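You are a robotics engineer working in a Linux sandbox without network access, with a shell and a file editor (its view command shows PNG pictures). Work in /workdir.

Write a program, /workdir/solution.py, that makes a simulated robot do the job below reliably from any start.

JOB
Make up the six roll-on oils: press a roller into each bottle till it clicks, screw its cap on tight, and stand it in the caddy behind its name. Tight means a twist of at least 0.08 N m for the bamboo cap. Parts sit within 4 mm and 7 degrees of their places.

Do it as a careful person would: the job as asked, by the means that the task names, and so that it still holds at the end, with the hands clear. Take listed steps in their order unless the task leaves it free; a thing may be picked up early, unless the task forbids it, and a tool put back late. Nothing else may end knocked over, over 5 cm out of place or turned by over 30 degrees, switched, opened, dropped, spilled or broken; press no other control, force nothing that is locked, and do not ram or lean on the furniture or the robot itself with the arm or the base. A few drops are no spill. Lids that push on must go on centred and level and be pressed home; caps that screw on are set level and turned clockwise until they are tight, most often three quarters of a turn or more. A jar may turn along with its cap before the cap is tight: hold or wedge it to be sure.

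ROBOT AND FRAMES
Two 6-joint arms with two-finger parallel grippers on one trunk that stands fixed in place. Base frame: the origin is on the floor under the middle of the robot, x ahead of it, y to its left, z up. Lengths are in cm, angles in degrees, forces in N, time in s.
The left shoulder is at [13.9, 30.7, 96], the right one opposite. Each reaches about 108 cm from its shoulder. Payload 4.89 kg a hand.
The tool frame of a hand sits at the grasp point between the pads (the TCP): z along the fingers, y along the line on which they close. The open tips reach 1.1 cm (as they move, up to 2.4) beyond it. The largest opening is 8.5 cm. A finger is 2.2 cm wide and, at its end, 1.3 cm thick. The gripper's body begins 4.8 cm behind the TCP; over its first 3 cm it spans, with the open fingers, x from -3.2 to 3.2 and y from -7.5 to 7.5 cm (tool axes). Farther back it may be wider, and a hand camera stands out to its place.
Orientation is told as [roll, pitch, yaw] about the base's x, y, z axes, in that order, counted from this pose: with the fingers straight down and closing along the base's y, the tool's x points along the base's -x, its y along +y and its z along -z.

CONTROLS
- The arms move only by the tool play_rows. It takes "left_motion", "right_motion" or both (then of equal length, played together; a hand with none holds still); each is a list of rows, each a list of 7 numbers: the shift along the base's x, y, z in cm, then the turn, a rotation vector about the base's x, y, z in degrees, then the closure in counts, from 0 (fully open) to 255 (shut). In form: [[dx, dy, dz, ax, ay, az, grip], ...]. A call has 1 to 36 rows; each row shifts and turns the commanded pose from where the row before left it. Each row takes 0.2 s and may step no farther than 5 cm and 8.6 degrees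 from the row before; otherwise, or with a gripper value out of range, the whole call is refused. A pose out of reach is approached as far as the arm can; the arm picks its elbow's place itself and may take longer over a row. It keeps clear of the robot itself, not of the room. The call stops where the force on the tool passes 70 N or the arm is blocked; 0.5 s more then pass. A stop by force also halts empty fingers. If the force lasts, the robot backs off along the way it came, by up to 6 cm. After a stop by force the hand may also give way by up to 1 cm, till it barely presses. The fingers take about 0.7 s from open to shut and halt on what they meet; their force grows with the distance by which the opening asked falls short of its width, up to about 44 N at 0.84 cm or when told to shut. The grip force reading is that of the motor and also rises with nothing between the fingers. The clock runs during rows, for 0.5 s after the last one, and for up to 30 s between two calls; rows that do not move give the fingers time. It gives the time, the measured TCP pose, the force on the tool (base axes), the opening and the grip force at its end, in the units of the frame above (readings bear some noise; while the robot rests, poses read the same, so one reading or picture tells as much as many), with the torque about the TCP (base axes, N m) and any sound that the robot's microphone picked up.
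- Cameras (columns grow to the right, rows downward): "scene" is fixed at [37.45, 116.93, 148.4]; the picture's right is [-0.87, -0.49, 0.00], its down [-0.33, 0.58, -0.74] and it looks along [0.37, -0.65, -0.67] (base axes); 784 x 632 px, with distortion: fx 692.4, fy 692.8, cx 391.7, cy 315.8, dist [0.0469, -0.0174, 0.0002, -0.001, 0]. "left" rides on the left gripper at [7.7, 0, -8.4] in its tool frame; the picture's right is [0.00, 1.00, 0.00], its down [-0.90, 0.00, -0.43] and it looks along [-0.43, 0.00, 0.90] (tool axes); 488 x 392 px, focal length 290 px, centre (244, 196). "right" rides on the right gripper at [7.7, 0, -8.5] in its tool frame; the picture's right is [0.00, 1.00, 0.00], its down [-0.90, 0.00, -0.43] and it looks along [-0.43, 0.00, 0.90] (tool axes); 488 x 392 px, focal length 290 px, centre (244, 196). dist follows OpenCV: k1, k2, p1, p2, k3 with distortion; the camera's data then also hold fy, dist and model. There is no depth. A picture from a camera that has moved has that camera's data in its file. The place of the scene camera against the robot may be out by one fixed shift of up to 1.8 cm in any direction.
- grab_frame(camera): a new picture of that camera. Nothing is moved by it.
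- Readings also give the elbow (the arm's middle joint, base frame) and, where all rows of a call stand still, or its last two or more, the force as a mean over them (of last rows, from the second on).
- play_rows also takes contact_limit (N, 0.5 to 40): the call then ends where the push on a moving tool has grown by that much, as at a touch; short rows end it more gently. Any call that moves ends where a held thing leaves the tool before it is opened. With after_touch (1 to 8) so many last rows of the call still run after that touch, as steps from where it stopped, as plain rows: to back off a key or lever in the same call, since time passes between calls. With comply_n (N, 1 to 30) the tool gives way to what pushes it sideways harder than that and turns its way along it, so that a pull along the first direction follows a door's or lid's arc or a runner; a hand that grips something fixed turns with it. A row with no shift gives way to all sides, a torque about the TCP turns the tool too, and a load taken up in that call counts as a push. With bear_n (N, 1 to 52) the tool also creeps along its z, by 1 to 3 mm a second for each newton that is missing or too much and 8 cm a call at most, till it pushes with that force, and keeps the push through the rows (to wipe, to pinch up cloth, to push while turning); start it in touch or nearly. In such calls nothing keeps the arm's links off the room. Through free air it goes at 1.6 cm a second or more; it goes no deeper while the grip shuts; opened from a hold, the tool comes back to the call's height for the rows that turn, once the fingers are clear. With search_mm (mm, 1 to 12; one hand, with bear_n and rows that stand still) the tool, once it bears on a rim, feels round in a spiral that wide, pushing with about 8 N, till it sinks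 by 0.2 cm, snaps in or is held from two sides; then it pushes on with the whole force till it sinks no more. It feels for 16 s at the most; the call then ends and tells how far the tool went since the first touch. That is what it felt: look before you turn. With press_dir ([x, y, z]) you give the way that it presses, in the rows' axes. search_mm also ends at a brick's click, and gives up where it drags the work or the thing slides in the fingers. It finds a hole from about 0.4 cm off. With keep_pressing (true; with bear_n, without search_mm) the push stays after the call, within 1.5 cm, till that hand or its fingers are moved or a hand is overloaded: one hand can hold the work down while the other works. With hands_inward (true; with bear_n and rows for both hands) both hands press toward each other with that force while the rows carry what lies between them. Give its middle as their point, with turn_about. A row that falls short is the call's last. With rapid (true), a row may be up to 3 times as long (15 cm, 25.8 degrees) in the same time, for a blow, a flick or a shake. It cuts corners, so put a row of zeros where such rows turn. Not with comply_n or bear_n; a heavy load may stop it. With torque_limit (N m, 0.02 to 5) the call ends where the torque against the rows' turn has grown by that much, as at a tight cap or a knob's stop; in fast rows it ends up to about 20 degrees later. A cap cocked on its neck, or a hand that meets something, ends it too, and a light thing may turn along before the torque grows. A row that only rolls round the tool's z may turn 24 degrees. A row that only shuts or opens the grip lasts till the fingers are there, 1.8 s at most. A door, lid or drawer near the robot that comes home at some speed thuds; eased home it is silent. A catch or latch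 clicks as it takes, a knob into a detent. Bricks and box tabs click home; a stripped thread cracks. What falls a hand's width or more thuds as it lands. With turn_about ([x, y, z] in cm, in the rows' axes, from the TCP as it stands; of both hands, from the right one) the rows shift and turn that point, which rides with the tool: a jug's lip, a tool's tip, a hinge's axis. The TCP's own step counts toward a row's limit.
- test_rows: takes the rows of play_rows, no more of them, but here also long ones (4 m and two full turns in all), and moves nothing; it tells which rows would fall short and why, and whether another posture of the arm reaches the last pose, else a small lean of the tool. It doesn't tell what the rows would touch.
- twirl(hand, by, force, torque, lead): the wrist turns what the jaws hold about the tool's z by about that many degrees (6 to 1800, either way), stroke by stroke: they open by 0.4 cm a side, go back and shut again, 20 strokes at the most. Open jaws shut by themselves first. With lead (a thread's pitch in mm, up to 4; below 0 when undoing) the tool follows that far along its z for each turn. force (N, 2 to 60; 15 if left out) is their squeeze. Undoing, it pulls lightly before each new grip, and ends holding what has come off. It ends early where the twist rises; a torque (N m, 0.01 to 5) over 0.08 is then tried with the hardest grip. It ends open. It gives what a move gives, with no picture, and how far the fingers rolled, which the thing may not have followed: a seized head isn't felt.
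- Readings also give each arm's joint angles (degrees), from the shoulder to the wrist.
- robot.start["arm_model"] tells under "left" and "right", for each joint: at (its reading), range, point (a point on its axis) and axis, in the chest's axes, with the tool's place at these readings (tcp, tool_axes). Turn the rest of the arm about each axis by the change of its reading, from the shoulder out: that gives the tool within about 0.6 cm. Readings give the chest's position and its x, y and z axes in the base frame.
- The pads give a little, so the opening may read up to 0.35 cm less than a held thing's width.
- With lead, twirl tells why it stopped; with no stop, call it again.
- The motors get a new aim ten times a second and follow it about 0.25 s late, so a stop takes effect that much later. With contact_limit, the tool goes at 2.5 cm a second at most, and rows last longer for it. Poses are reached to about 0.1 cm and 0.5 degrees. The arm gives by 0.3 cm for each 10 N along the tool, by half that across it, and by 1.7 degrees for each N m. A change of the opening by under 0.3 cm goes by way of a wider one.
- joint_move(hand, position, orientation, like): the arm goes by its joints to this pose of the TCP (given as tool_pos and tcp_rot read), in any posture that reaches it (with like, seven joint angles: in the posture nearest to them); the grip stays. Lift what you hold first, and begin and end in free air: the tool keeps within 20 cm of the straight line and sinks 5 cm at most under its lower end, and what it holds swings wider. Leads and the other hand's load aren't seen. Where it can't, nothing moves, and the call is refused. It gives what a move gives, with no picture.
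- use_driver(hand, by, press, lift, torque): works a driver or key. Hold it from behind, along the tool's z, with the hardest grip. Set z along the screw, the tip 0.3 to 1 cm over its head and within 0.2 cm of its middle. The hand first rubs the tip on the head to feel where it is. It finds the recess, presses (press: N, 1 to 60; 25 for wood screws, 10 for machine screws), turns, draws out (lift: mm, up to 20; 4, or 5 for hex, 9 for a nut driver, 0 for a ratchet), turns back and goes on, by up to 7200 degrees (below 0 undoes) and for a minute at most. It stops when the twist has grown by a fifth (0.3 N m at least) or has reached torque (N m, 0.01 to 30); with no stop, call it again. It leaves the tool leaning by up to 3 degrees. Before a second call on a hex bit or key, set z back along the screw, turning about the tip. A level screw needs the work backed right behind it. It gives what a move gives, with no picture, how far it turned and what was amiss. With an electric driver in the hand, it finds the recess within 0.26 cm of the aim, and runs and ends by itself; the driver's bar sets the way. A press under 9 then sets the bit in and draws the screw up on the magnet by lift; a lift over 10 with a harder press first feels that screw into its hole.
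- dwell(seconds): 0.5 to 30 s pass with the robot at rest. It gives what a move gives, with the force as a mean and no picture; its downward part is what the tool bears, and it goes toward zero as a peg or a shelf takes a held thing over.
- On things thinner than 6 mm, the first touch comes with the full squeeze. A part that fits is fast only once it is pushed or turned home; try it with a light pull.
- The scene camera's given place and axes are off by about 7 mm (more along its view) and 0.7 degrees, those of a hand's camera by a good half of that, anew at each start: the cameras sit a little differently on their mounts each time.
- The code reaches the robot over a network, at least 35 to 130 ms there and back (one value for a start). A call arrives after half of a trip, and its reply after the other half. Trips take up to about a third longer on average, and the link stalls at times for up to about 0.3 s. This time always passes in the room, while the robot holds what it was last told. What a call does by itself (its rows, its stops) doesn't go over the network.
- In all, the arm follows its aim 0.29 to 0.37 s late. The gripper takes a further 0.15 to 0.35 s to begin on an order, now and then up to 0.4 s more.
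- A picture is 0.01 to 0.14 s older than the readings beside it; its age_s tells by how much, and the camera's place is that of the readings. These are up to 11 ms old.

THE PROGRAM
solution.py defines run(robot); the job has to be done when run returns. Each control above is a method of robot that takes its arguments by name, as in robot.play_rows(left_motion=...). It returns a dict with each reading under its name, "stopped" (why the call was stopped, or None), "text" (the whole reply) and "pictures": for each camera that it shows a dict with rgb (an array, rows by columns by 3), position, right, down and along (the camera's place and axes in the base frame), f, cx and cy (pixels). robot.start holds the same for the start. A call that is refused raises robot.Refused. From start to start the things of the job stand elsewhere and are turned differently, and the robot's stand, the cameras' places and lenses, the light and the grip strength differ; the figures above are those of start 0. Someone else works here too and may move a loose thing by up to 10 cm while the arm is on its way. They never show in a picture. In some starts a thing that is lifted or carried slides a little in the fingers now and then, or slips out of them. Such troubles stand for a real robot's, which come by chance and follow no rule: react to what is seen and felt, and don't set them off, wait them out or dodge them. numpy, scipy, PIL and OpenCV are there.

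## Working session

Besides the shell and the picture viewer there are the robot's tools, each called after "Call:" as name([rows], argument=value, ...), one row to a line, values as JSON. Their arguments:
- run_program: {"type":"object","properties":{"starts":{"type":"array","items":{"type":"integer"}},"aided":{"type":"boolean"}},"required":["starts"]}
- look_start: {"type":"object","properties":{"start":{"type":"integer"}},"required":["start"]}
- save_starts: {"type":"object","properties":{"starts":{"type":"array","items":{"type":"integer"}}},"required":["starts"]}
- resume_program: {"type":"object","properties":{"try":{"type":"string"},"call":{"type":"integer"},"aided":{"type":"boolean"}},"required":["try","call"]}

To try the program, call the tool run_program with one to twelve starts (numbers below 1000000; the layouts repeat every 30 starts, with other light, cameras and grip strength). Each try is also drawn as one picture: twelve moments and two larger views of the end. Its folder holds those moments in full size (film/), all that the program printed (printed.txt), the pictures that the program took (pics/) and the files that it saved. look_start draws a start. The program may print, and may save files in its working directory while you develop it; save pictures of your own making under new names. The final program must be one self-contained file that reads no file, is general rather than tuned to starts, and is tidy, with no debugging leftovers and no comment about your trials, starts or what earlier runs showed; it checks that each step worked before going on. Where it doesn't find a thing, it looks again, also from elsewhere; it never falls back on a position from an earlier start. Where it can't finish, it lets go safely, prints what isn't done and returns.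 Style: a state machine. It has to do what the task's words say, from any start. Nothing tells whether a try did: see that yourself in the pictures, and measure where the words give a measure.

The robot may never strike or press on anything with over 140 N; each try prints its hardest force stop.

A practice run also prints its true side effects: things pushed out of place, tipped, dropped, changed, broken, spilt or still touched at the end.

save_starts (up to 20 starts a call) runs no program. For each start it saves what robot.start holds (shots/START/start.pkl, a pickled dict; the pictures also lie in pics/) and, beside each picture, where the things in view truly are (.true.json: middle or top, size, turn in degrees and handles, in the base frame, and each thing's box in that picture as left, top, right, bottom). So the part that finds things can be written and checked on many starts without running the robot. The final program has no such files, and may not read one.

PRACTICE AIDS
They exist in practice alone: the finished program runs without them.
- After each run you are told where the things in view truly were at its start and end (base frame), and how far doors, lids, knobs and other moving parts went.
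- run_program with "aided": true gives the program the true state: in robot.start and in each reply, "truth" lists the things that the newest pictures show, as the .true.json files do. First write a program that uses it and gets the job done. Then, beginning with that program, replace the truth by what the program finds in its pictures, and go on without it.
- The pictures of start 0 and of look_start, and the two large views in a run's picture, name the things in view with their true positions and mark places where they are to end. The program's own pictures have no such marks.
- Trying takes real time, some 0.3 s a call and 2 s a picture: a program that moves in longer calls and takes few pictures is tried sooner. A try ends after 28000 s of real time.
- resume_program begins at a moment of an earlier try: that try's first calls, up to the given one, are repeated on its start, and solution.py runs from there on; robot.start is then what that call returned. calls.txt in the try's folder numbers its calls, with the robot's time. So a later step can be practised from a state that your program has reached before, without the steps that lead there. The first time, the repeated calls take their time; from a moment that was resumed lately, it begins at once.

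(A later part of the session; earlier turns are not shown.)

```bash
cd /workdir && cat src/b_vision.py
```

```text
# ------------------------------------------------------------------------------------------ vision

# Mean and spread of red over green, green over blue and lightness: log ratios, counted from the table's.
COLOURS = {
    "table": ((0.0, 0.0, -0.1), (0.04, 0.04, 0.3)),
    "white": ((0.115, 0.115, -0.1), (0.05, 0.05, 0.45)),
    "wood": ((0.3, 0.56, -0.4), (0.07, 0.13, 0.6)),
    "walnut": ((0.48, 0.38, -0.9), (0.08, 0.08, 0.35)),
    "glass": ((0.23, 0.07, -1.5), (0.3, 0.18, 0.55)),
    "red": ((1.2, 0.18, -0.6), (0.25, 0.15, 0.5)),
    "orange": ((0.7, 1.0, -0.4), (0.14, 0.35, 0.6)),
    "yellow": ((0.3, 1.45, -0.4), (0.1, 0.33, 0.6)),
    "green": ((-0.5, 0.72, -0.6), (0.2, 0.2, 0.6)),
    "blue": ((-0.35, -0.55, -0.6), (0.16, 0.18, 0.6)),
    "purple": ((0.52, -0.62, -0.4), (0.18, 0.18, 0.6)),
}


def camera_pose(picture, mount):
    """Place and axes of the hand camera, set right by the error of its mount."""
    u, _, v = np.linalg.svd(np.array([picture["right"], picture["down"], picture["along"]]).T)
    axes = u @ v
    return picture["position"] + axes @ mount[:3], axes @ Rotation.from_rotvec(mount[3:], degrees=True).as_matrix()


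def camera_rays(picture, pixels):
    flat = (pixels + 0.5 - [picture["cx"], picture["cy"]]) / picture["f"]
    return np.concatenate([flat, np.ones_like(flat[..., :1])], -1)


def calibrate(pictures):
    """The mount error that makes matched features agree, and the places of these features."""
    sift, features = cv2.SIFT_create(contrastThreshold=0.02), []
    for picture in pictures:
        grey = cv2.cvtColor(picture["rgb"], cv2.COLOR_RGB2GRAY)
        clear = np.full(grey.shape, 255, np.uint8)
        clear[235:, :160] = clear[235:, 328:] = clear[370:] = 0
        keys, descriptors = sift.detectAndCompute(grey, clear)
        if len(keys) > 1:
            features.append((picture, camera_rays(picture, np.array([key.pt for key in keys]) - 0.25), descriptors))
    pairs = [(i, j, features[i][1][best.queryIdx], features[j][1][best.trainIdx])
             for i, j in combinations(range(len(features)), 2)
             for best, second in cv2.BFMatcher().knnMatch(features[i][2], features[j][2], k=2)
             if best.distance < 0.75 * second.distance]
    first, second, ray_a, ray_b = map(np.array, zip(*pairs))

    def triangulate(mount):
        eyes, axes = map(np.array, zip(*[camera_pose(feature[0], mount) for feature in features]))
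        a, b = np.einsum("nij,nj->ni", axes[first], ray_a), np.einsum("nij,nj->ni", axes[second], ray_b)
        base = eyes[second] - eyes[first]
        line_a = np.einsum("nij,ni->nj", axes[first], np.cross(base, b))
        line_b = np.einsum("nij,ni->nj", axes[second], np.cross(base, a))
        miss = (line_a * ray_a).sum(1) / np.sqrt((line_a ** 2 + line_b ** 2)[:, :2].sum(1)) * pictures[0]["f"]
        normal = np.cross(a, b)
        depth = (np.cross(base, b) * normal).sum(1) / ((normal ** 2).sum(1) + 1e-12)
        return miss, depth, eyes[first] + depth[:, None] * a

    mount = np.zeros(6)
    miss, depth, _ = triangulate(mount)
    sound = (np.abs(miss) < 12) & (depth > 8) & (depth < 150)
    for scale in (3.0, 1.0, 0.4):
        mount = least_squares(lambda m: np.r_[triangulate(m)[0][sound], m / 2], mount,
                              loss="cauchy", f_scale=scale).x
    miss, _, points = triangulate(mount)
    return mount, points[sound & (np.abs(miss) < 1)]


def in_work_area(points):
    x, y = points[..., 0], points[..., 1]
    return (x > WORK_AREA[0]) & (x < WORK_AREA[1]) & (y > WORK_AREA[2]) & (y < WORK_AREA[3])


class View:
    """A picture of the hand camera as one map for each colour; NaN where the fingers hide the scene."""

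    def __init__(self, picture, tool, opening, mount, table):
        self.eye, self.axes = camera_pose(picture, mount)
        self.focal, self.centre = picture["f"], np.array([picture["cx"], picture["cy"]]) - 0.5
        height, width = picture["rgb"].shape[:2]
        hidden = np.zeros((height, width), np.uint8)
        for box, side in product(finger_boxes(opening), (1, -1)):
            corners = tool[0] + (lattice(*zip(*box)) * [1, side, 1]) @ tool[1].T
            cv2.fillConvexPoly(hidden, cv2.convexHull(self.project(corners).astype(np.int32)), 1)
        hidden = cv2.dilate(hidden, np.ones((7, 7))) > 0
        rays = camera_rays(picture, np.stack(np.meshgrid(np.arange(width), np.arange(height)), -1)) @ self.axes.T
        ground = self.eye + rays * (table - self.eye[2]) / np.minimum(rays[..., 2:], -1e-3)
        tint = self.tint(picture["rgb"], in_work_area(ground) & ~hidden)
        cost = np.array([(((tint - mean) / spread) ** 2 + 2 * np.log(spread)).sum(-1)
                         for mean, spread in np.float32(list(COLOURS.values()))])
        share = np.exp((cost.min(0) - cost) / 2)
        share /= share.sum(0)
        maps = dict(zip(COLOURS, share))
        wood = cv2.dilate(maps["wood"], cv2.getStructuringElement(cv2.MORPH_CROSS, (3, 3)))
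        maps["cap"] = np.maximum(wood, ndimage.binary_erosion(ndimage.binary_fill_holes(wood > 0.5)))
        maps["roller"] = maps["white"]
        maps["bottle"] = maps["oil"] = 1 - maps["table"]
        maps["dark"] = sum(maps[name] for name in OILS + ("glass", "walnut"))
        self.maps = {name: np.where(hidden, np.nan, values) for name, values in maps.items()}

    @staticmethod
    def tint(rgb, area):
        """The colour of each pixel against that of the table nearby, which is the bluest large surface."""
        red, green, blue = np.log(cv2.GaussianBlur(rgb.astype(np.float32), (0, 0), 0.7) + 6).transpose(2, 0, 1)
        values = np.dstack([red - green, green - blue, (red + green + blue) / 3])
        sample = values[area if area.any() else ~area]
        sample = sample[sample[:, 2] > np.median(sample[:, 2]) - 0.5]
        warmth = sample[:, 0] + sample[:, 1]
        table = np.median(sample[np.abs(warmth - np.percentile(warmth, 25)) < 0.1], 0)
        for limit, reach in ((0.1, 5), (0.06, 2)):
            tint = values - table
            bare = area & (np.abs(tint[..., :2]).max(-1) < limit) & (tint[..., 2] > -0.5)
            sums = np.dstack([values, np.ones_like(red)]) * bare[..., None]
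            sums = cv2.resize(sums, None, fx=0.125, fy=0.125, interpolation=cv2.INTER_AREA)
            sums = cv2.resize(cv2.GaussianBlur(sums, (0, 0), reach), red.shape[::-1])
            table = (sums[..., :3] + 0.01 * table) / (sums[..., 3:] + 0.01)
        return values - table

    def project(self, points):
        local = (points - self.eye) @ self.axes
        return local[..., :2] / np.maximum(local[..., 2:], 0.1) * self.focal + self.centre

    def sample(self, name, points):
        pixels = np.moveaxis(self.project(points)[..., ::-1], -1, 0)
        return ndimage.map_coordinates(self.maps[name], pixels, order=1, cval=np.nan)

    def sees(self, part):
        return np.isfinite(self.sample("table", part.surface())).mean() > 0.9

    def outline(self, pieces, name, blur):
        """How well the outline of these pieces follows the edge of a colour, from -1 to 1."""
        shapes = [self.project(piece) for piece in pieces]
        sigma = blur * self.focal / np.linalg.norm(pieces[0][0] - self.eye)
        every = np.vstack(shapes)
        low = np.maximum(every.min(0) - 2.5 * sigma, 0).astype(int)
        high = np.maximum(every.max(0) + 2.5 * sigma + 2, 0).astype(int)
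        patch = self.maps[name][low[1]:high[1], low[0]:high[0]]
        if not patch.size:
            return 0.0
        mask = np.zeros((2 * patch.shape[0], 2 * patch.shape[1]), np.uint8)
        for shape in shapes:
            corners = np.round((shape - low + 0.25) * 32).astype(np.int32)
            cv2.fillConvexPoly(mask, cv2.convexHull(corners), 255, cv2.LINE_8, 4)
        mask = cv2.resize(mask, patch.shape[::-1], interpolation=cv2.INTER_AREA).astype(np.float32)
        weight = mask - cv2.GaussianBlur(mask, (0, 0), sigma)
        return np.nansum(weight * (patch - 0.5)) / (np.abs(weight).sum() / 2 + 1)


def average(values, axis=None, least=1):
    """The mean of the values that aren't NaN; zero where there are too few."""
    count = np.isfinite(values).sum(axis)
    return np.nansum(values, axis) / np.maximum(count, 1) * (count >= least)


def vote(views, name, points, least=2):
    """The share of the views that show a colour at each point."""
    return average(np.array([view.sample(name, points) for view in views]), 0, least)


def is_absent(part, views):
    """Whether a view shows the bare table where the part should hide it."""
    core = part.rings([(LENGTH[part.kind] * share, 0.3) for share in (0.35, 0.5, 0.65)], 6)
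    return any(average(view.sample("table", core), least=12) > 0.5 for view in views)


def outline_score(part, views, blur):
    pieces = part.pieces()
    return np.mean([view.outline(pieces, part.kind, blur) for view in views])


def fit_part(part, views, steps, levels, blur=0.25):
    """Shift and turn a part (steps in x, y, z, bearing and tilt) till its outline fits the views best."""
    def posed(pose):
        return replace(part, middle=pose[:3], axis=turn(Z, pose[3]) @ turn(Y, pose[4]) @ Z)

    start = [*part.middle, bearing(part.axis), part.tilt]
    pose, fit = climb(lambda pose: outline_score(posed(pose), views, blur), start, steps, levels)
    return posed(pose), fit


def best_fit(fits):
    return max(fits, key=lambda fit: fit[1])


def label_colour(part, views):
    """The colour of a bottle's label, or "" where none shows."""
    heights = np.linspace(2.2, 4.8, 4)
    points = part.rings([(height, RADIUS[part.kind]) for height in heights])
    normals = (points - np.repeat(part.at(heights), len(points) // len(heights), 0)) / RADIUS[part.kind]
    facing = np.array([np.maximum(normals @ unit(view.eye - part.middle), 0) ** 2 for view in views])
    shares = {colour: np.array([view.sample(colour, points) for view in views]) for colour in OILS}
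    colour = max(OILS, key=lambda name: np.nansum(shares[name] * facing))
    return colour if np.nansum(shares[colour] * facing) > 0.3 * facing[np.isfinite(shares[colour])].sum() else ""


def wooden_end_up(part, views):
    """A cap looks the same either way round but for its end faces, of which the top alone is wooden."""
    evidence = 0.0
    for view, (height, sign) in product(views, ((0, -1), (LENGTH[part.kind], 1))):
        facing = sign * part.axis @ unit(view.eye - part.at(height))
        if facing > 0.2:
            evidence += sign * facing * average(view.sample("wood", part.rings([(height, 0.4)], 8)) - 0.5)
    return part if evidence >= 0 else replace(part, axis=-part.axis)


def fit_caddy(caddy, views, free_height):
    """Lay the six name plates onto their colours. Gives the caddy and how well they fit."""
    half_long, half_wide = np.array(NAME_SIZE) / 2
    ends, sides = lattice((-1, 1), np.linspace(-0.6, 0.6, 4)), lattice(np.linspace(-1.9, 1.9, 5), (-1, 1))
    offsets = np.linspace(-0.88, 0.88, 18)
    along, across = np.array([np.vstack([ends * [half_long + offset, 1], sides * [1, half_wide + offset]])
                              for offset in offsets]).T

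    def posed(pose):
        return replace(caddy, top=pose[:3], yaw=pose[3])

    def borders(pose):
        plates = {colour: posed(pose).place(slot(colour) + along, NAME_ROW + across) for colour in OILS}
        return np.array([view.sample(colour, points) for view in views for colour, points in plates.items()])

    pose, fit = np.r_[caddy.top, caddy.yaw], 0.0
    for blur in (1.5, 0.35):
        weights = -np.sign(offsets) * np.exp(-(offsets / blur) ** 2) * np.minimum(np.abs(offsets), 0.3)
        weights /= weights[weights > 0].sum()
        seen = np.isfinite(borders(pose).sum(-1))
        pose, fit = climb(lambda p: average(borders(p)[seen] @ weights, least=30), pose,
                          np.array([0.3, 0.3, 0.15 * free_height, 1.2]) * blur, 4)
    return posed(pose), fit


class Scene:
    """What is known of the table and the things on it."""
    CELL = 0.25
    up=0

    def __init__(self, features):
        heights = features[in_work_area(features), 2]
        level = max(heights, key=lambda height: (np.abs(heights - height) < 0.3).sum())
        self.table = np.median(heights[np.abs(heights - level) < 0.5]) - CADDY_SIZE[2]
        self.card = self.find_card(features)
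        spans = np.arange(*WORK_AREA[:2], self.CELL), np.arange(*WORK_AREA[2:], self.CELL)
        self.grid = lattice(*spans, [0.0]).reshape(len(spans[0]), len(spans[1]), 3)
        self.inland = None
        self.caddy = self.board = None
        self.parts = []

    def find_card(self, features):
        """Points on the face of the instruction card: the plane that holds most of the high features."""
        high = features[(features[:, 2] > self.table + 4) & (features[:, 1] > WORK_AREA[2])]
        if len(high) < 20:
            return np.zeros((0, 3))
        terms = np.c_[high[:, 1:], np.ones(len(high))]
        triples = np.random.default_rng(0).integers(len(high), size=(200, 3))
        planes = [np.linalg.lstsq(terms[triple], high[triple, 0], rcond=None)[0] for triple in triples]
        on = max((np.abs(terms @ plane - high[:, 0]) < 0.6 for plane in planes), key=np.sum)
        plane = np.linalg.lstsq(terms[on], high[on, 0], rcond=None)[0]
        left, right = np.percentile(high[on, 1], [1, 99])
        face = lattice(np.arange(left - 5, right + 5), np.arange(self.table, self.table + 34))
        return np.c_[face @ plane[:2] + plane[2], face]

    def plane(self, height):
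        return self.grid + Z * (self.table + height)

    def cell(self, point):
        index = np.round((point[:2] - self.grid[0, 0, :2]) / self.CELL).astype(int)
        return tuple(np.clip(index, 0, np.array(self.grid.shape[:2]) - 1))

    def largest_patch(self, votes, smooth):
        """The cells of the largest connected patch of high votes."""
        labels, count = ndimage.label(ndimage.gaussian_filter(votes, smooth / self.CELL) > 0.5)
        return labels == 1 + np.argmax(np.bincount(labels.ravel())[1:]) if count else labels > 0

    def find_block(self, views, name, height):
        votes = vote(views, name, self.plane(height), 1)
        points = self.grid[self.largest_patch(ndimage.grey_opening(votes, 15), 0.3)][:, :2]
        if len(points) * self.CELL ** 2 < 40:
            return None
        (x, y), (length, width), yaw = cv2.minAreaRect(points.astype(np.float32))
        if width > length:
            length, width, yaw = width, length, yaw + 90
        return Block(np.array([x, y, self.table + height]), yaw, (length, width, height))

    def find_fixtures(self, views):
        """Find the table's outline, the board and the caddy. Tells whether the caddy was found."""
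        bare = self.largest_patch(vote(views, "table", self.plane(0), 1), 0.3)
        top = np.zeros(bare.shape, np.uint8)
        cv2.fillConvexPoly(top, cv2.convexHull(np.argwhere(bare)[:, ::-1].astype(np.int32)), 1)
        self.inland = ndimage.distance_transform_edt(np.pad(top, 1))[1:-1, 1:-1] * self.CELL
        self.board = self.find_block(views, "wood", BOARD_HEIGHT)
        block = self.find_block(views, "dark", CADDY_SIZE[2])
        if block is None:
            return False
        guesses = [Block(block.place(along, across), block.yaw + flip, CADDY_SIZE) for flip, along, across
                   in product((0, 180), np.arange(-3, 3.1), np.arange(-2, 2.1, 0.5))]
        plate = lattice(np.linspace(-2.2, 2.2, 5), (-0.8, 0.8)).T
        guess = max(guesses, key=lambda caddy: sum(
            vote(views, colour, caddy.place(slot(colour) + plate[0], NAME_ROW + plate[1]), 1).sum()
            for colour in OILS))
        self.caddy, fit = fit_caddy(guess, views, 1)
        self.fit=fit
        return fit > 0.4

    def hole(self, colour):
        """The middle of the mouth of an oil's hole."""
        return self.caddy.place(slot(colour), HOLE_ROW)

    def ground(self, point):
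        """The height of what a part at this place would rest on."""
        for block in (self.caddy, self.board):
            if block is not None and block.covers(point):
                return block.top[2]
        return self.table

    def peaks(self, views, kind, area):
        """The places where the views agree on the colour of a kind of part, the best first."""
        name, height, smooth = {"roller": ("roller", 1.0, 0.3), "cap": ("cap", 1.5, 0.6)}.get(kind, ("dark", 2.0, 0.6))
        points = self.plane(height)
        for block in filter(None, (self.caddy, self.board)):
            if kind == "roller":
                points[block.covers(points), 2] += block.size[2] - 0.4
            elif kind == "cap" or block is self.caddy:
                area = area & ~block.covers(points, 0.3)
        votes = np.zeros(area.shape)
        votes[area] = vote(views, name, points[area]) - vote(views, "table", points[area])
        votes = ndimage.gaussian_filter(np.maximum(votes, 0), smooth / self.CELL)
        tops = (votes == ndimage.maximum_filter(votes, 7)) & (votes > 0.25)
        return points[tops][np.argsort(-votes[tops])]

    def pose_at(self, kind, point, views):
        """The pose in which a part near this point fits the views best, and how well it does."""
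        ground = self.ground(point)
        feet = [ground, self.table + BOARD_HOLE_FLOOR] if ground > self.table and kind == "roller" else [ground]
        standing = [Part(kind, np.r_[point[:2], foot + LENGTH[kind] / 2], Z, floor=ground) for foot in feet]
        views = [view for view in views if view.sees(standing[0])]
        views = sorted(views, key=lambda view: np.linalg.norm(view.eye - point))[:4]
        if len(views) < 2:
            return standing[0], 0.0
        rough, _ = best_fit(fit_part(part, views, (0.4, 0.4, 0, 0, 0), 2, 0.4) for part in standing)
        upright, upright_fit = fit_part(rough, views, (0.1, 0.1, 0, 0, 0), 3)
        self.up=upright_fit
        if upright_fit > SURE_FIT[kind]:
            return upright, upright_fit
        rests = [(90, RADIUS[kind])] + [(135, 0.9)] * (kind == "roller")
        shifts = np.linspace(-0.25, 0.25, 5) * LENGTH[kind]
        guesses = [Part(kind, np.r_[point[:2], ground + height] + heading(yaw) * shift,
                        turn(Z, yaw) @ turn(Y, tilt) @ Z)
                   for (tilt, height), yaw, shift in product(rests, range(0, 360, 15), shifts)]
        guesses.sort(key=lambda part: -outline_score(part, views[:2], 0.4))
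        guesses = guesses[:4] + [replace(part, axis=part.axis * [-1, -1, 1]) for part in guesses[:2]]
        rough, _ = best_fit(fit_part(part, views, (0.3, 0.3, 0, 8, 0), 2) for part in guesses)
        fallen, fallen_fit = fit_part(rough, views, (0.1, 0.1, 0, 4, 0), 3)
        propped, propped_fit = fit_part(fallen, views, (0.2, 0.2, 0.2, 4, 6), 3)
        return best_fit([(upright, upright_fit), (fallen, fallen_fit - 0.02), (propped, propped_fit - 0.07)])

    def detect(self, views, area, capped, known):
        """The loose parts that the views show in an area, apart from the known ones."""
        found = []
        for kind in ("oil",) * bool(capped) + ("bottle", "cap", "roller"):
            for point in self.peaks(views, kind, area):
                if any(part.distance(point) < RADIUS[part.kind] + 0.4 for part in found + known):
                    continue
                part, fit = self.pose_at(kind, point, views)
                LOG.append((kind,point,part,fit,self.up))
                if fit < FAIR_FIT or is_absent(part, views):
                    continue
                if kind in ("cap", "oil"):
                    part = wooden_end_up(part, views)
                if kind in ("bottle", "oil"):
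                    part.colour = label_colour(part, views)
                    if not part.colour or (part.colour in capped) != (kind == "oil"):
                        continue
                if not any(other.overlaps(part) for other in found + known):
                    part.fit = fit; part.up=self.up
                    found.append(part)
        return found


LOG=[]
FAIR_FIT = 0.3
SURE_FIT = {"roller": 2, "cap": 2, "bottle": 2, "oil": 2}
```

```bash
cd /workdir && cat load.py && cat t5.py && cat xlib.py
```

```text
import numpy as np, recs, glob, os, pickle, time, mont, cv2
np.set_printoptions(precision=2,suppress=True,linewidth=170)
import types,sys
S=types.ModuleType('S'); sys.modules['S']=S
exec(compile(''.join(open(f).read() for f in sorted(glob.glob('src/[a-y]_*.py'))),'all.py','exec'),S.__dict__)
open('all.py','w').write(''.join(open(f).read() for f in sorted(glob.glob('src/[a-y]_*.py'))))
def tool(r):
    L=r['last']; return np.array(L['left_tool_pos']),S.Rotation.from_euler('xyz',L['left_tcp_rot'],degrees=True).as_matrix()@S.DOWN
def view(r,m,t): return S.View(r['pic'],tool(r),r['last']['left_gripper_width'],m,t)
def getcal(d):
    R=recs.load(d); f=d+'/cal2.pkl'
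    if not os.path.exists(f): pickle.dump(S.calibrate([r['pic'] for r in R[:10]]),open(f,'wb'))
    return R,*pickle.load(open(f,'rb'))
DIRS=sorted(glob.glob('runs/00[79]_*'),key=lambda d:int(d.split('start')[1]))
PAL=np.array([(90,110,130),(255,255,255),(200,160,90),(90,50,20),(20,20,20),(255,0,0),(255,128,0),(255,255,0),(0,200,0),(0,0,255),(160,0,200)])
def classes(v):
    m=np.stack([v.maps[k] for k in S.COLOURS],-1); im=np.nan_to_num(m)@PAL; im[np.isnan(m[...,0])]=(0,90,90); return im.astype(np.uint8)
from load import *
def draw(r,v,parts):
    im=r['pic']['rgb'].copy()
    for p in parts:
        for pc in p.pieces(): cv2.polylines(im,[cv2.convexHull((v.project(pc)*16).astype(np.int32))],True,(0,255,0),1,cv2.LINE_AA,4)
        cv2.circle(im,tuple(v.project(p.at(S.LENGTH[p.kind])).astype(int).tolist()),2,(255,0,255),-1)
    return im
def kind(t): return ([k for k in ('roller','cap','bottle') if k in t['name']]+[''])[0]
if __name__=='__main__':
  S.SURE_FIT={'roller':.6,'cap':.7,'bottle':.5,'oil':.5}
  for d in DIRS[int(sys.argv[1])::2]:
    R,m,F=getcal(d); sc=S.Scene(F); V=[view(r,m,sc.table) for r in R[:10]]; sc.find_fixtures(V); sc.table=sc.caddy.top[2]-3.2
    T={}
    for r in R[:10]:
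        for t in r['truth']: T[(t['name'],*t['centre'])]=t
    t0=time.time(); S.LOG.clear()
    P=sc.detect(V,sc.inland>0,(),[]); sc.parts=P
    print(d,[sum(p.kind==k for p in P) for k in ('bottle','cap','roller')],len(S.LOG),round(time.time()-t0,1),[round(min(p.fit for p in P if p.kind==k),2) for k in ('bottle','cap','roller')],'rej',sorted([(round(l[3],2),l[0]) for l in S.LOG if not hasattr(l[2],'fit')])[-3:])
    for t in T.values():
        if not kind(t): continue
        c=np.array(t['centre']); p=min(P,key=lambda p:S.apart(p.middle,c))
        if np.linalg.norm(p.middle-c)>.3 or p.kind!=kind(t) or not p.upright or p.colour not in t['name']: print('   BAD',t['name'],c,p)
    for p in P:
        if not p.upright or p.fit<.42: print('   odd',p,p.fit)
    pickle.dump(sc,open(d+'/scene.pkl','wb'))
import numpy as np, pickle, time
from scipy.spatial.transform import Rotation as Rot
np.set_printoptions(precision=2,suppress=True,linewidth=150)
R0=np.diag([-1.,1,-1])
def rpy(r,p,y): return Rot.from_euler('xyz',[r,p,y],degrees=True).as_matrix()@R0
def to_rpy(R): return Rot.from_matrix(R@R0.T).as_euler('xyz',degrees=True)
def rot(ax,deg): return Rot.from_rotvec(np.asarray(ax,float)*np.radians(deg)).as_matrix()
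X,Y,Z=np.eye(3)
LOG=open('log.txt','w',buffering=1)
_p=print
def print(*a): _p(*a,file=LOG)
class H:
    def __init__(s,robot):
        s.r=robot; s.last=robot.start; s.grip={'left':0,'right':0}
        for h in s.grip:
            if s.last[h+'_gripper_force']>3: s.grip[h]=255
            else: s.grip[h]=int(np.clip(255*(1-s.last[h+'_gripper_width']/8.5),0,255))
        s.truth=robot.start.get('truth')
    def pose(s,h): return np.array(s.last[h+'_tool_pos']),rpy(*s.last[h+'_tcp_rot'])
    def take(s,r,h='left',tag=''):
        if h+'_tool_pos' in r: s.last=r
        if r.get('truth'): s.truth=r['truth']
        L=s.last
        extra=[l for l in r['text'].split('\n') if not l.startswith(('left_','right_','chest','clock','left joints','right joints'))]
        print(tag,'t',L['clock'],h,L[h+'_tool_pos'],L[h+'_tcp_rot'],'F',L[h+'_ft_force'],'T',L[h+'_wrist_torque'],'w',L[h+'_gripper_width'],L[h+'_gripper_force'],[e[:130] for e in extra if not e.startswith('truth')])
        return r
    def move(s,h,p=None,R=None,grip=None,step=3.,n=None,tag='',hold=0,**kw):
        p0,Ra=s.pose(h)
        p=p0 if p is None else np.array(p,float); R=Ra if R is None else R
        if grip is not None: s.grip[h]=int(grip)
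        rv=Rot.from_matrix(R@Ra.T).as_rotvec(degrees=True)
        n=n or int(max(1,np.ceil(np.linalg.norm(p-p0)/step),np.ceil(np.linalg.norm(rv)/8)))
        rows=[list(np.r_[(p-p0)/n,rv/n])+[s.grip[h]]]*n+[[0]*6+[s.grip[h]]]*hold
        while rows:
            r=s.take(s.r.play_rows(**{h+'_motion':rows[:36]},**kw),h,tag); rows=rows[36:]
        return r
    def rows(s,h,rows,tag='',**kw):
        rows=[list(map(float,r))+([s.grip[h]] if len(r)==6 else []) for r in rows]; s.grip[h]=int(rows[-1][6])
        return s.take(s.r.play_rows(**{h+'_motion':rows},**kw),h,tag)
    def jaw(s,h,g,tag='jaw'): return s.rows(h,[[0]*6+[g]],tag)
    def snap(s,c,name=None):
        r=s.r.grab_frame(camera=c)
        if r.get('truth'): s.truth=r['truth']
        if name: pickle.dump(dict(pic=r['pictures'][c],last={k:v for k,v in s.last.items() if k!='pictures'},truth=r.get('truth')),open(name+'.pkl','wb'))
        return r['pictures'][c]
    def near(s,name,p):
        c=[t for t in s.truth if name in t['name']]
        return min(c,key=lambda t:np.linalg.norm(np.array(t['centre'][:2])-np.array(p[:2]))) if c else None
    def show(s,name,p):
        t=s.near(name,p); print('   TRUE',t and (t['name'][:6],t['centre'],t['yaw'],t['tilt'],t['foot_top_z']))
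def cnt(w): return int(np.clip(round(255*(1-w/8.5)),0,255))
def goto(h,hand,p,R=None,**kw):
    h.move(hand,p,R,**kw); return h.move(hand,p,R,n=1,tag=' fix')
def sgo(h,hand,p,R=None):
    h.move(hand,p,R,hold=1)
    for i in range(3):
        e=np.array(p)-h.pose(hand)[0]
        if np.abs(e).max()<.04: break
        h.rows(hand,[list(e)+[0,0,0]]+[[0]*6],' fix')
```

```bash
cd /workdir && cat kin.py && cat e8.py && cat e6.py && cat solution.py | tail -60
```

```text
import numpy as np, pickle
from scipy.spatial.transform import Rotation as Rot
R0=np.diag([-1.,1,-1])
def rpy(r,p,y): return Rot.from_euler('xyz',[r,p,y],degrees=True).as_matrix()@R0
def rot(ax,deg): return Rot.from_rotvec(np.asarray(ax,float)*np.radians(deg)).as_matrix()
class Arm:
    def __init__(s,m,chest):
        s.idx=[i for i,a in enumerate(m['axis']) if np.linalg.norm(a)>.5]
        s.at=np.array(m['at'])[s.idx]; s.rng=np.array(m['range'])[s.idx]
        s.pt=np.array(m['point'])[s.idx]+chest; s.ax=np.array(m['axis'])[s.idx]
        s.ax/=np.linalg.norm(s.ax,axis=1)[:,None]
        s.tcp=np.array(m['tcp'])+chest; s.R=np.array(m['tool_axes']).T
    def fk(s,q):
        R=np.eye(3);t=np.zeros(3);P=[];A=[]
        for i in range(6):
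            P.append(R@s.pt[i]+t);A.append(R@s.ax[i])
            Ri=rot(s.ax[i],q[i]-s.at[i]); t=t+R@(s.pt[i]-Ri@s.pt[i]); R=R@Ri
        return R@s.tcp+t,R@s.R,np.array(P),np.array(A)
    def ik(s,p,R,q0=None,n=60):
        q=np.array(s.at if q0 is None else q0,float)
        for _ in range(n):
            p1,R1,P,A=s.fk(q)
            e=np.r_[p-p1,20*Rot.from_matrix(R@R1.T).as_rotvec()]
            if np.linalg.norm(e)<.01: return q
            J=np.vstack([np.cross(A,p1-P).T,20*A.T])
            d=np.degrees(np.linalg.solve(J.T@J+.5*np.eye(6),J.T@e))
            q=np.clip(q+d*min(1,25/np.abs(d).max()),s.rng[:,0],s.rng[:,1])
        return None
if __name__=='__main__':
    d=pickle.load(open('shots/0/start.pkl','rb'))
    L=Arm(d['arm_model']['left'],np.array([0,0,96.]));Rr=Arm(d['arm_model']['right'],np.array([0,0,96.]))
    np.set_printoptions(precision=1,suppress=True,linewidth=150)
    for p in [(70,20,76),(85,10,76),(91,27,76),(96,50,83),(98,50,83),(98,50,93),(99,35,83),(100,66,83),(100.5,61.5,76),(91.8,97.5,76),(83,97,76),(65,96,76)]:
        az=np.degrees(np.arctan2(p[1]-42,p[0]-6))
        for t in range(0,60,3):
            R=rot([0,0,1],az)@rot([0,1,0],-t)@R0
            q=L.ik(np.array(p),R)
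            if q is not None: print(p,'r',round(np.hypot(p[0]-6,p[1]-42),1),'tilt',t,q);break
    print('right vise')
    for p in [(66,12,77.5),(66,25,77.5),(66,35,77.5),(66,45,77.5)]:
      for az in (0,30,45,60,90):
        for flip in (0,180):
          R=rot([0,0,1],az)@rot([0,1,0],-80)@R0@rot([0,0,1],flip)
          sols=[]
          rs=np.random.RandomState(0)
          for k in range(25):
            q=Rr.ik(np.array(p),R,Rr.at if k==0 else rs.uniform(Rr.rng[:,0],Rr.rng[:,1]),40)
            if q is not None and not any(np.abs(q-z).max()<2 for z in sols): sols.append(q)
          if flip==180: print(p,az,flip,sols)
import cv2, json
class H2(H):
    def __init__(s,robot):
        super().__init__(robot); s.cmd={h:s.pose(h) for h in ('left','right')}; s.recs=[]
    def go(s,h,p,R=None,grip=None,step=4.,hold=0,tag='',**kw):
        p0,Ra=s.cmd[h]; p=np.array(p,float); R=Ra if R is None else R
        if grip is not None: s.grip[h]=int(grip)
        rv=Rot.from_matrix(R@Ra.T).as_rotvec(degrees=True)
        n=int(max(1,np.ceil(np.linalg.norm(p-p0)/step),np.ceil(np.linalg.norm(rv)/8.4)))
        rows=[list(np.r_[(p-p0)/n,rv/n])+[s.grip[h]]]*n+[[0]*6+[s.grip[h]]]*hold
        r=s.take(s.r.play_rows(**{h+'_motion':rows},**kw),h,tag)
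        s.cmd[h]=(p,R)
        if r['stopped'] or 'out of reach' in r['text']: s.cmd[h]=s.pose(h)
        else: print('     err',hold,s.pose(h)[0]-p)
        return r
    def shot(s,c,tag):
        r=s.r.grab_frame(camera=c); s.truth=r['truth']; p=r['pictures'][c]
        s.recs.append(dict(tag=tag,cam=c,pic={k:v for k,v in p.items() if k!='rgb'},png=cv2.imencode('.png',p['rgb'])[1],read={k:v for k,v in r.items() if k not in('pictures','truth','text')},last={k:v for k,v in s.last.items() if k not in('pictures','truth','text')},truth=r['truth']))
def run(robot):
    h=H2(robot); t0=time.time()
    T0=robot.start['truth']
    try:
        for i,(p,yaw,tilt) in enumerate([((72,20,104),0,0),((72,42,104),0,0),((72,64,104),0,0),((72,86,104),0,0),((86,80,98),0,10),((88,56,98),0,10),((88,30,98),0,10),((84,42,98),70,0),((84,60,98),-70,0),((78,50,100),0,-15)]):
            h.go('left',p,rot(Z,yaw)@rot(Y,-tilt)@R0,hold=2); h.shot('left','survey')
        C=np.array([t['centre'] for t in T0 if 'caddy' not in t['name']])
        todo=[]
        for kind,n in (('roller',2),('cap',2),('bottle',2)):
            c=[t for t in T0 if kind in t['name'] and np.hypot(t['centre'][0]-6,t['centre'][1]-42)<88 and abs(t['centre'][2]-76.1)>.2 and (t['centre'][0]<81 or abs(t['centre'][1]-50)>24)]
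            c.sort(key=lambda t:-np.sort(np.linalg.norm(C[:,:2]-t['centre'][:2],axis=1))[1])
            todo+=[(kind,t,i) for i,t in enumerate(c[:n])]
        spots=[(68,104),(77,106),(68,112),(76,99),(68,96),(72,116)]
        rs=np.random.RandomState(int(C[0,0]*10))
        for (kind,t,i),spot in zip(todo,spots):
            p=np.array(t['centre']); z={'bottle':80.7,'cap':77.7,'roller':77.4}[kind]
            d=C[:,:2]-p[:2]; d=d[np.argsort(np.linalg.norm(d,axis=1))[1]]
            yaw=(np.degrees(np.arctan2(d[1],d[0]))+90)%180-90; R=rot(Z,yaw)@R0
            print('=====',t['name'],p)
            h.go('left',[p[0],p[1],91],R,grip=cnt(4.2 if kind!='roller' else 3.2))
            h.go('left',[p[0],p[1],86],R,hold=1); h.shot('left','over '+kind)
            t2=h.near(t['name'],p); print('MOVED' if np.linalg.norm(np.array(t2['centre'])-p)>.2 else 'same',t2['centre']); p=np.array(t2['centre'])
            h.go('left',[p[0],p[1],86],R)
            h.go('left',[p[0],p[1],z],R,hold=2); h.shot('left','around '+kind)
            h.jaw('left',255)
            def rel(tag):
                h.shot('left',tag+' '+kind); q,Rq=h.pose('left'); u=min([x for x in h.truth if t['name']==x['name']] or [t],key=lambda x:np.linalg.norm(np.array(x['centre'])-q))
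                print('REL',kind,tag,Rq.T@(np.array(u['centre'])-q),u['tilt'],u['centre'],h.last['left_gripper_width'])
            rel('gripped')
            h.go('left',[p[0],p[1],91],R); rel('lifted')
            if h.last['left_gripper_width']>.5:
                h.go('left',[spot[0],spot[1],91],rot(Z,30)@R0); rel('carried')
            else: spot=p; print('REL lost')
            if h.last['left_gripper_width']>.5:
                if i: h.go('left',[spot[0],spot[1],z+3],rot(Z,rs.uniform(-20,80))@rot(Y,-rs.uniform(35,55))@R0)
                else: h.go('left',[spot[0],spot[1],z+8.5])
                h.jaw('left',cnt(4.2))
            h.go('left',[spot[0],spot[1],92],rot(Z,30)@R0,grip=cnt(4.2),hold=2); h.shot('left','fallen '+kind)
            u=h.near(t['name'],spot); print('FELL',kind,i,np.array(u['centre'][:2])-spot[:2],u['centre'][2],u['tilt'],u['yaw'],u['size'],u['foot_top_z'])
            h.go('left',[spot[0],spot[1],88],rot(Z,-40)@R0,hold=2); h.shot('left','fallen '+kind)
            h.go('left',[spot[0],spot[1],91])
    finally:
        pickle.dump(h.recs,open('recs.pkl','wb'))
import cv2, json
class H2(H):
    def __init__(s,robot):
        super().__init__(robot); s.cmd={h:s.pose(h) for h in ('left','right')}; s.recs=[]
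    def go(s,h,p,R=None,grip=None,step=4.,hold=0,tag='',**kw):
        p0,Ra=s.cmd[h]; p=np.array(p,float); R=Ra if R is None else R
        if grip is not None: s.grip[h]=int(grip)
        rv=Rot.from_matrix(R@Ra.T).as_rotvec(degrees=True)
        n=int(max(1,np.ceil(np.linalg.norm(p-p0)/step),np.ceil(np.linalg.norm(rv)/8.4)))
        rows=[list(np.r_[(p-p0)/n,rv/n])+[s.grip[h]]]*n+[[0]*6+[s.grip[h]]]*hold
        r=s.take(s.r.play_rows(**{h+'_motion':rows},**kw),h,tag)
        s.cmd[h]=(p,R)
        if r['stopped'] or 'out of reach' in r['text']: s.cmd[h]=s.pose(h)
        else: print('     err',hold,s.pose(h)[0]-p)
        return r
    def shot(s,c,tag):
        r=s.r.grab_frame(camera=c); s.truth=r['truth']; p=r['pictures'][c]
        s.recs.append(dict(tag=tag,cam=c,pic={k:v for k,v in p.items() if k!='rgb'},png=cv2.imencode('.png',p['rgb'])[1],read={k:v for k,v in r.items() if k not in('pictures','truth','text')},last={k:v for k,v in s.last.items() if k not in('pictures','truth','text')},truth=r['truth']))
def run(robot):
    h=H2(robot); t0=time.time()
    T0=robot.start['truth']
    try:
        for i,(p,yaw,tilt) in enumerate([((72,20,104),0,0),((72,42,104),0,0),((72,64,104),0,0),((72,86,104),0,0),((86,80,98),0,10),((88,56,98),0,10),((88,30,98),0,10),((84,42,98),70,0),((84,60,98),-70,0),((78,50,100),0,-15)]):
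            h.go('left',p,rot(Z,yaw)@rot(Y,-tilt)@R0,hold=i%2*2); h.shot('left','survey')
        C=np.array([t['centre'] for t in T0 if 'caddy' not in t['name']])
        todo=[]
        for kind,n in (('bottle',3),('cap',3),('roller',3)):
            c=[t for t in T0 if kind in t['name'] and t['centre'][0]<84 and t['centre'][1]<90]
            c.sort(key=lambda t:-np.sort(np.linalg.norm(C[:,:2]-t['centre'][:2],axis=1))[1])
            todo+=[(kind,t) for t in c[:n]]
        for kind,t in todo:
            p=np.array(t['centre']); z={'bottle':80.7,'cap':77.7,'roller':77.4}[kind]
            d=C[:,:2]-p[:2]; d=d[np.argsort(np.linalg.norm(d,axis=1))[1]]
            yaw=(np.degrees(np.arctan2(d[1],d[0]))+90)%180-90; R=rot(Z,yaw)@R0
            print('=====',t['name'],p)
            h.go('left',[p[0],p[1],88],R,grip=cnt(4.2 if kind!='roller' else 3.2),hold=1); h.shot('left','over '+kind)
            t2=h.near(t['name'],p); print('MOVED' if np.linalg.norm(np.array(t2['centre'])-p)>.2 else 'same',t2['centre']); p=np.array(t2['centre'])
            h.go('left',[p[0],p[1],88],R)
            h.go('left',[p[0],p[1],z],R,hold=2)
            h.jaw('left',255)
            def rel(tag):
                h.shot('left',tag+' '+kind); q,Rq=h.pose('left'); u=min([x for x in h.truth if t['name']==x['name']] or [t],key=lambda x:np.linalg.norm(np.array(x['centre'])-q))
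                print('REL',kind,tag,Rq.T@(np.array(u['centre'])-q),u['tilt'],u['centre'],h.last['left_gripper_width'])
            rel('gripped')
            h.go('left',[p[0],p[1],91],R)
            h.go('left',[p[0]+2,p[1]+(25 if p[1]<50 else -25),91],R); rel('carried')
            h.go('left',[p[0],p[1],91],R); rel('back')
            h.go('left',[p[0],p[1],z+1],R)
            h.go('left',[p[0],p[1],z-.3],R,contact_limit=3)
            h.jaw('left',cnt(4.2)); h.go('left',[p[0],p[1],88],R)
    finally:
        pickle.dump(h.recs,open('recs.pkl','wb')); _p('real',time.time()-t0)
class H2(H):
    def __init__(s,robot):
        super().__init__(robot); s.cmd={h:s.pose(h) for h in ('left','right')}; s.recs=[]
    def go(s,h,p,R=None,grip=None,step=4.,hold=0,tag='',**kw):
        p0,Ra=s.cmd[h]; p=np.array(p,float); R=Ra if R is None else R
        if grip is not None: s.grip[h]=int(grip)
        rv=Rot.from_matrix(R@Ra.T).as_rotvec(degrees=True)
        n=int(max(1,np.ceil(np.linalg.norm(p-p0)/step),np.ceil(np.linalg.norm(rv)/8.4)))
        rows=[list(np.r_[(p-p0)/n,rv/n])+[s.grip[h]]]*n+[[0]*6+[s.grip[h]]]*hold
        r=s.take(s.r.play_rows(**{h+'_motion':rows},**kw),h,tag)
        s.cmd[h]=(p,R)
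        if r['stopped'] or 'out of reach' in r['text']: s.cmd[h]=s.pose(h)
        else: print('     err',hold,s.pose(h)[0]-p)
        return r
    def shot(s,c,tag):
        r=s.r.grab_frame(camera=c); s.truth=r['truth']; p=r['pictures'][c]
        s.recs.append(dict(tag=tag,cam=c,pic={k:v for k,v in p.items() if k!='rgb'},png=cv2.imencode('.png',p['rgb'])[1],read={k:v for k,v in r.items() if k not in('pictures','truth','text')},last={k:v for k,v in s.last.items() if k not in('pictures','truth','text')},truth=r['truth']))
def run(robot):
    h=H2(robot); t0=time.time()
    T0=robot.start['truth']
    try:
        for i,(p,yaw,tilt) in enumerate([((72,20,104),0,0),((72,42,104),0,0),((72,64,104),0,0),((72,86,104),0,0),((86,80,98),0,10),((88,56,98),0,10),((88,30,98),0,10),((84,42,98),70,0),((84,60,98),-70,0),((78,50,100),0,-15)]):
            h.go('left',p,rot(Z,yaw)@rot(Y,-tilt)@R0,hold=2); h.shot('left','survey')
        C=np.array([t['centre'] for t in T0 if 'caddy' not in t['name']])
        todo=[]
        for kind,n in (('roller',2),('cap',2),('bottle',2)):
            c=[t for t in T0 if kind in t['name'] and np.hypot(t['centre'][0]-6,t['centre'][1]-42)<88 and abs(t['centre'][2]-76.1)>.2 and (t['centre'][0]<81 or abs(t['centre'][1]-50)>24)]
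            c.sort(key=lambda t:-np.sort(np.linalg.norm(C[:,:2]-t['centre'][:2],axis=1))[1])
            todo+=[(kind,t,i) for i,t in enumerate(c[:n])]
        spots=[(68,104),(77,106),(68,112),(76,99),(68,96),(72,116)]
        rs=np.random.RandomState(int(C[0,0]*10))
        for (kind,t,i),spot in zip(todo,spots):
            p=np.array(t['centre']); z={'bottle':80.7,'cap':77.7,'roller':77.4}[kind]
            d=C[:,:2]-p[:2]; d=d[np.argsort(np.linalg.norm(d,axis=1))[1]]
            yaw=(np.degrees(np.arctan2(d[1],d[0]))+90)%180-90; R=rot(Z,yaw)@R0
            print('=====',t['name'],p)
            h.go('left',[p[0],p[1],91],R,grip=cnt(4.2 if kind!='roller' else 3.2))
            h.go('left',[p[0],p[1],86],R,hold=1); h.shot('left','over '+kind)
            t2=h.near(t['name'],p); print('MOVED' if np.linalg.norm(np.array(t2['centre'])-p)>.2 else 'same',t2['centre']); p=np.array(t2['centre'])
            h.go('left',[p[0],p[1],86],R)
            h.go('left',[p[0],p[1],z],R,hold=2); h.shot('left','around '+kind)
            h.jaw('left',255)
            def rel(tag):
                h.shot('left',tag+' '+kind); q,Rq=h.pose('left'); u=min([x for x in h.truth if t['name']==x['name']] or [t],key=lambda x:np.linalg.norm(np.array(x['centre'])-q))
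                print('REL',kind,tag,Rq.T@(np.array(u['centre'])-q),u['tilt'],u['centre'],h.last['left_gripper_width'])
            rel('gripped')
            h.go('left',[p[0],p[1],91],R); rel('lifted')
            if h.last['left_gripper_width']>.5:
                h.go('left',[spot[0],spot[1],91],rot(Z,30)@R0); rel('carried')
            else: spot=p; print('REL lost')
            if h.last['left_gripper_width']>.5:
                if i: h.go('left',[spot[0],spot[1],z+3],rot(Z,rs.uniform(-20,80))@rot(Y,-rs.uniform(35,55))@R0)
                else: h.go('left',[spot[0],spot[1],z+8.5])
                h.jaw('left',cnt(4.2))
            h.go('left',[spot[0],spot[1],92],rot(Z,30)@R0,grip=cnt(4.2),hold=2); h.shot('left','fallen '+kind)
            u=h.near(t['name'],spot); print('FELL',kind,i,np.array(u['centre'][:2])-spot[:2],u['centre'][2],u['tilt'],u['yaw'],u['size'],u['foot_top_z'])
            h.go('left',[spot[0],spot[1],88],rot(Z,-40)@R0,hold=2); h.shot('left','fallen '+kind)
            h.go('left',[spot[0],spot[1],91])
    finally:
        pickle.dump(h.recs,open('recs.pkl','wb'))
```

```bash
cd /workdir && cat t6.py && cat recs.py mont.py && ls runs && cat start0/pics/000_left.json && ls shots/0 shots/0/pics
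```

```text
from t5 import *
out=[];rej=[]
for d in DIRS[6+int(sys.argv[1])::2]:
    R,m,F=getcal(d); sc=pickle.load(open(d+'/scene.pkl','rb')); sc.inland=np.maximum(sc.inland,(sc.grid[...,0]>62)*(sc.grid[...,0]<90)*(sc.grid[...,1]>80)*3)
    for i,r in enumerate(R[:-1]):
        if r['tag'].startswith('fallen') and R[i+1]['tag']==r['tag']:
            V=[view(q,m,sc.table) for q in R[i:i+2]]; k=r['tag'].split()[1]; q=tool(r)[0]
            S.LOG.clear(); P=sc.detect(V,(sc.inland>1.5)&(S.apart(sc.grid,q)<12),(),[])
            rej+=[(l[0],round(float(l[3]),2),round(float(l[4]),2)) for l in S.LOG if not hasattr(l[2],'fit') and l[3]>0]
            for t in R[i+1]['truth']:
                c=np.array(t['centre'])
                if kind(t)==k and S.apart(c,q)<11 and all(v.sees(S.Part(k,c,S.Z)) for v in V):
                    moved=min(np.linalg.norm(c-u['centre']) for u in r['truth'])
                    p=min(P,key=lambda p:S.apart(p.middle,c)) if P else None
                    if p is None or S.apart(p.middle,c)>1: print(d[-7:],i,k,t['tilt'],'MISS',moved.round(2)); p=S.Part(k,c,S.Z); p.fit=0
                    else: print(d[-7:],i,k,t['tilt'],p.kind,round(p.tilt),p.middle-c,'fit %.2f up %.2f'%(p.fit,p.up),moved.round(2),p.colour in t['name'])
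                    if t['tilt']>20:
                        im=draw(R[i+1],V[1],[p] if p.fit else []); u,v=V[1].project(c).astype(int); w={'roller':30,'cap':40,'bottle':70}[k]
                        im=np.pad(im,((80,80),(80,80),(0,0)))[v+80-w:v+80+w,u+80-w:u+80+w]; out.append(cv2.resize(im,(200,200),interpolation=cv2.INTER_CUBIC))
print(sorted(rej,key=lambda r:-r[1])[:12],len(rej))
pickle.dump(out,open(f'v/o{sys.argv[1]}.pkl','wb'))
import pickle,cv2,numpy as np,glob
def load(d):
    R=pickle.load(open(d+'/recs.pkl','rb'))
    for r in R: r['pic']['rgb']=cv2.imdecode(r['png'],1)
    return R
import sys
from PIL import Image
def mont(files,out,cols=3,scale=1,crop=None):
    ims=[Image.open(f).convert('RGB') if isinstance(f,str) else Image.fromarray(f) for f in files]
    if crop: ims=[i.crop(crop) for i in ims]
    ims=[i.resize((int(i.width*scale),int(i.height*scale)),Image.LANCZOS) for i in ims]
    w=max(i.width for i in ims);h=max(i.height for i in ims)
    W=Image.new('RGB',(w*min(cols,len(ims)),h*((len(ims)+cols-1)//cols)))
    for k,i in enumerate(ims): W.paste(i,(w*(k%cols),h*(k//cols)))
    W.save(out)
if __name__=='__main__':
    mont(sys.argv[4:],sys.argv[1],int(sys.argv[2]),float(sys.argv[3]))
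002_start0
003_start0
004_start0
005_start0
006_start0
007_start1
007_start2
007_start3
007_start4
007_start5
007_start6
008_start0
009_start10
009_start11
009_start12
009_start13
009_start14
009_start15
009_start16
009_start7
009_start8
009_start9
{"position": [42.91, 56.79, 114.61], "right": [0.0003, 1.0, 0.0011], "down": [0.9028, -0.0007, 0.4301], "along": [0.4301, 0.0009, -0.9028], "f": 290.1, "cx": 244.0, "cy": 196.0, "age_s": 0.113}shots/0:
pics
start.pkl

shots/0/pics:
000_left.json
000_left.png
000_left.true.json
000_right.json
000_right.png
000_right.true.json
000_scene.json
000_scene.png
000_scene.true.json
```

View /workdir/start0/pics/000_scene.png

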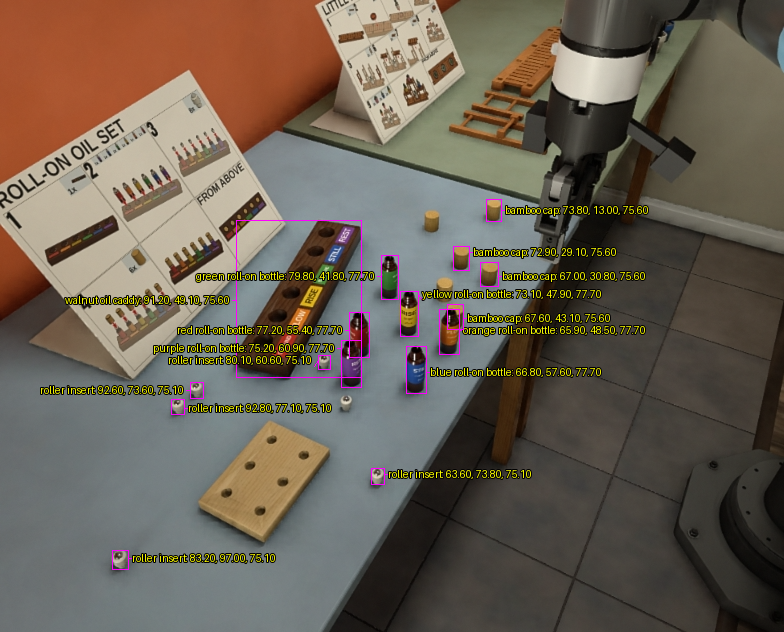

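```bash
cd /workdir && cat runs/00[2-6]*/log.txt | grep -o "\[['\"].*" | sed 's/[0-9.]\+/N/g' | sort | uniq -c | sort -rn | cut -c1-330 | head -30; grep -il spil runs/*/* 2>/dev/null; grep -h -B1 -A3 "left the tool" runs/00[79]*/log.txt | cut -c1-260 | head -40
```

```text
      1 ['the left tool went since the first touch: [-N, N, -N]']
      1 ["stopped in row N (left hand): the force on the tool changed by as much as was asked; the commanded pose now lies on the row's line"]
     err 0 [ 0.07 -0.13 -0.37]
 t 53.7 left [73.2, 43.09, 90.68] [0.1, -0.1, -18.0] F [0.1, 0.0, 0.7] T [0.01, -0.03, 0.01] w 0.0 33.5 ['stopped in row 1 (left hand): the held thing left the tool; the commanded pose is now the measured one']
REL bottle carried [ 0.25  4.22 15.39] 90 [74.3, 47.2, 75.3] 0.0
 t 54.7 left [73.07, 43.26, 90.94] [0.0, -0.1, -18.0] F [0.1, 0.6, -0.5] T [0.02, -0.02, 0.04] w 0.0 33.5 []
     err 0 [-0.03  0.06 -0.06]
--
REL bottle gripped [ 0.03 -0.    2.95] 0 [76.4, 53.9, 77.7] 2.55
 t 76.6 left [76.45, 53.86, 91.09] [-0.1, 0.2, 76.9] F [-0.2, 0.1, 0.2] T [-0.01, -0.02, 0.01] w 0.02 28.6 ['stopped in row 3 (left hand): the held thing left the tool; the commanded pose is now the measured one']
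 t 78.7 left [78.51, 28.74, 91.04] [0.0, -0.1, 76.9] F [0.0, 0.1, 0.7] T [0.02, -0.03, 0.01] w 0.02 28.9 []
     err 0 [ 0.11 -0.16  0.04]
REL bottle carried [-24.08   7.88  13.38] 0 [76.3, 54.0, 77.7] 0.02
```

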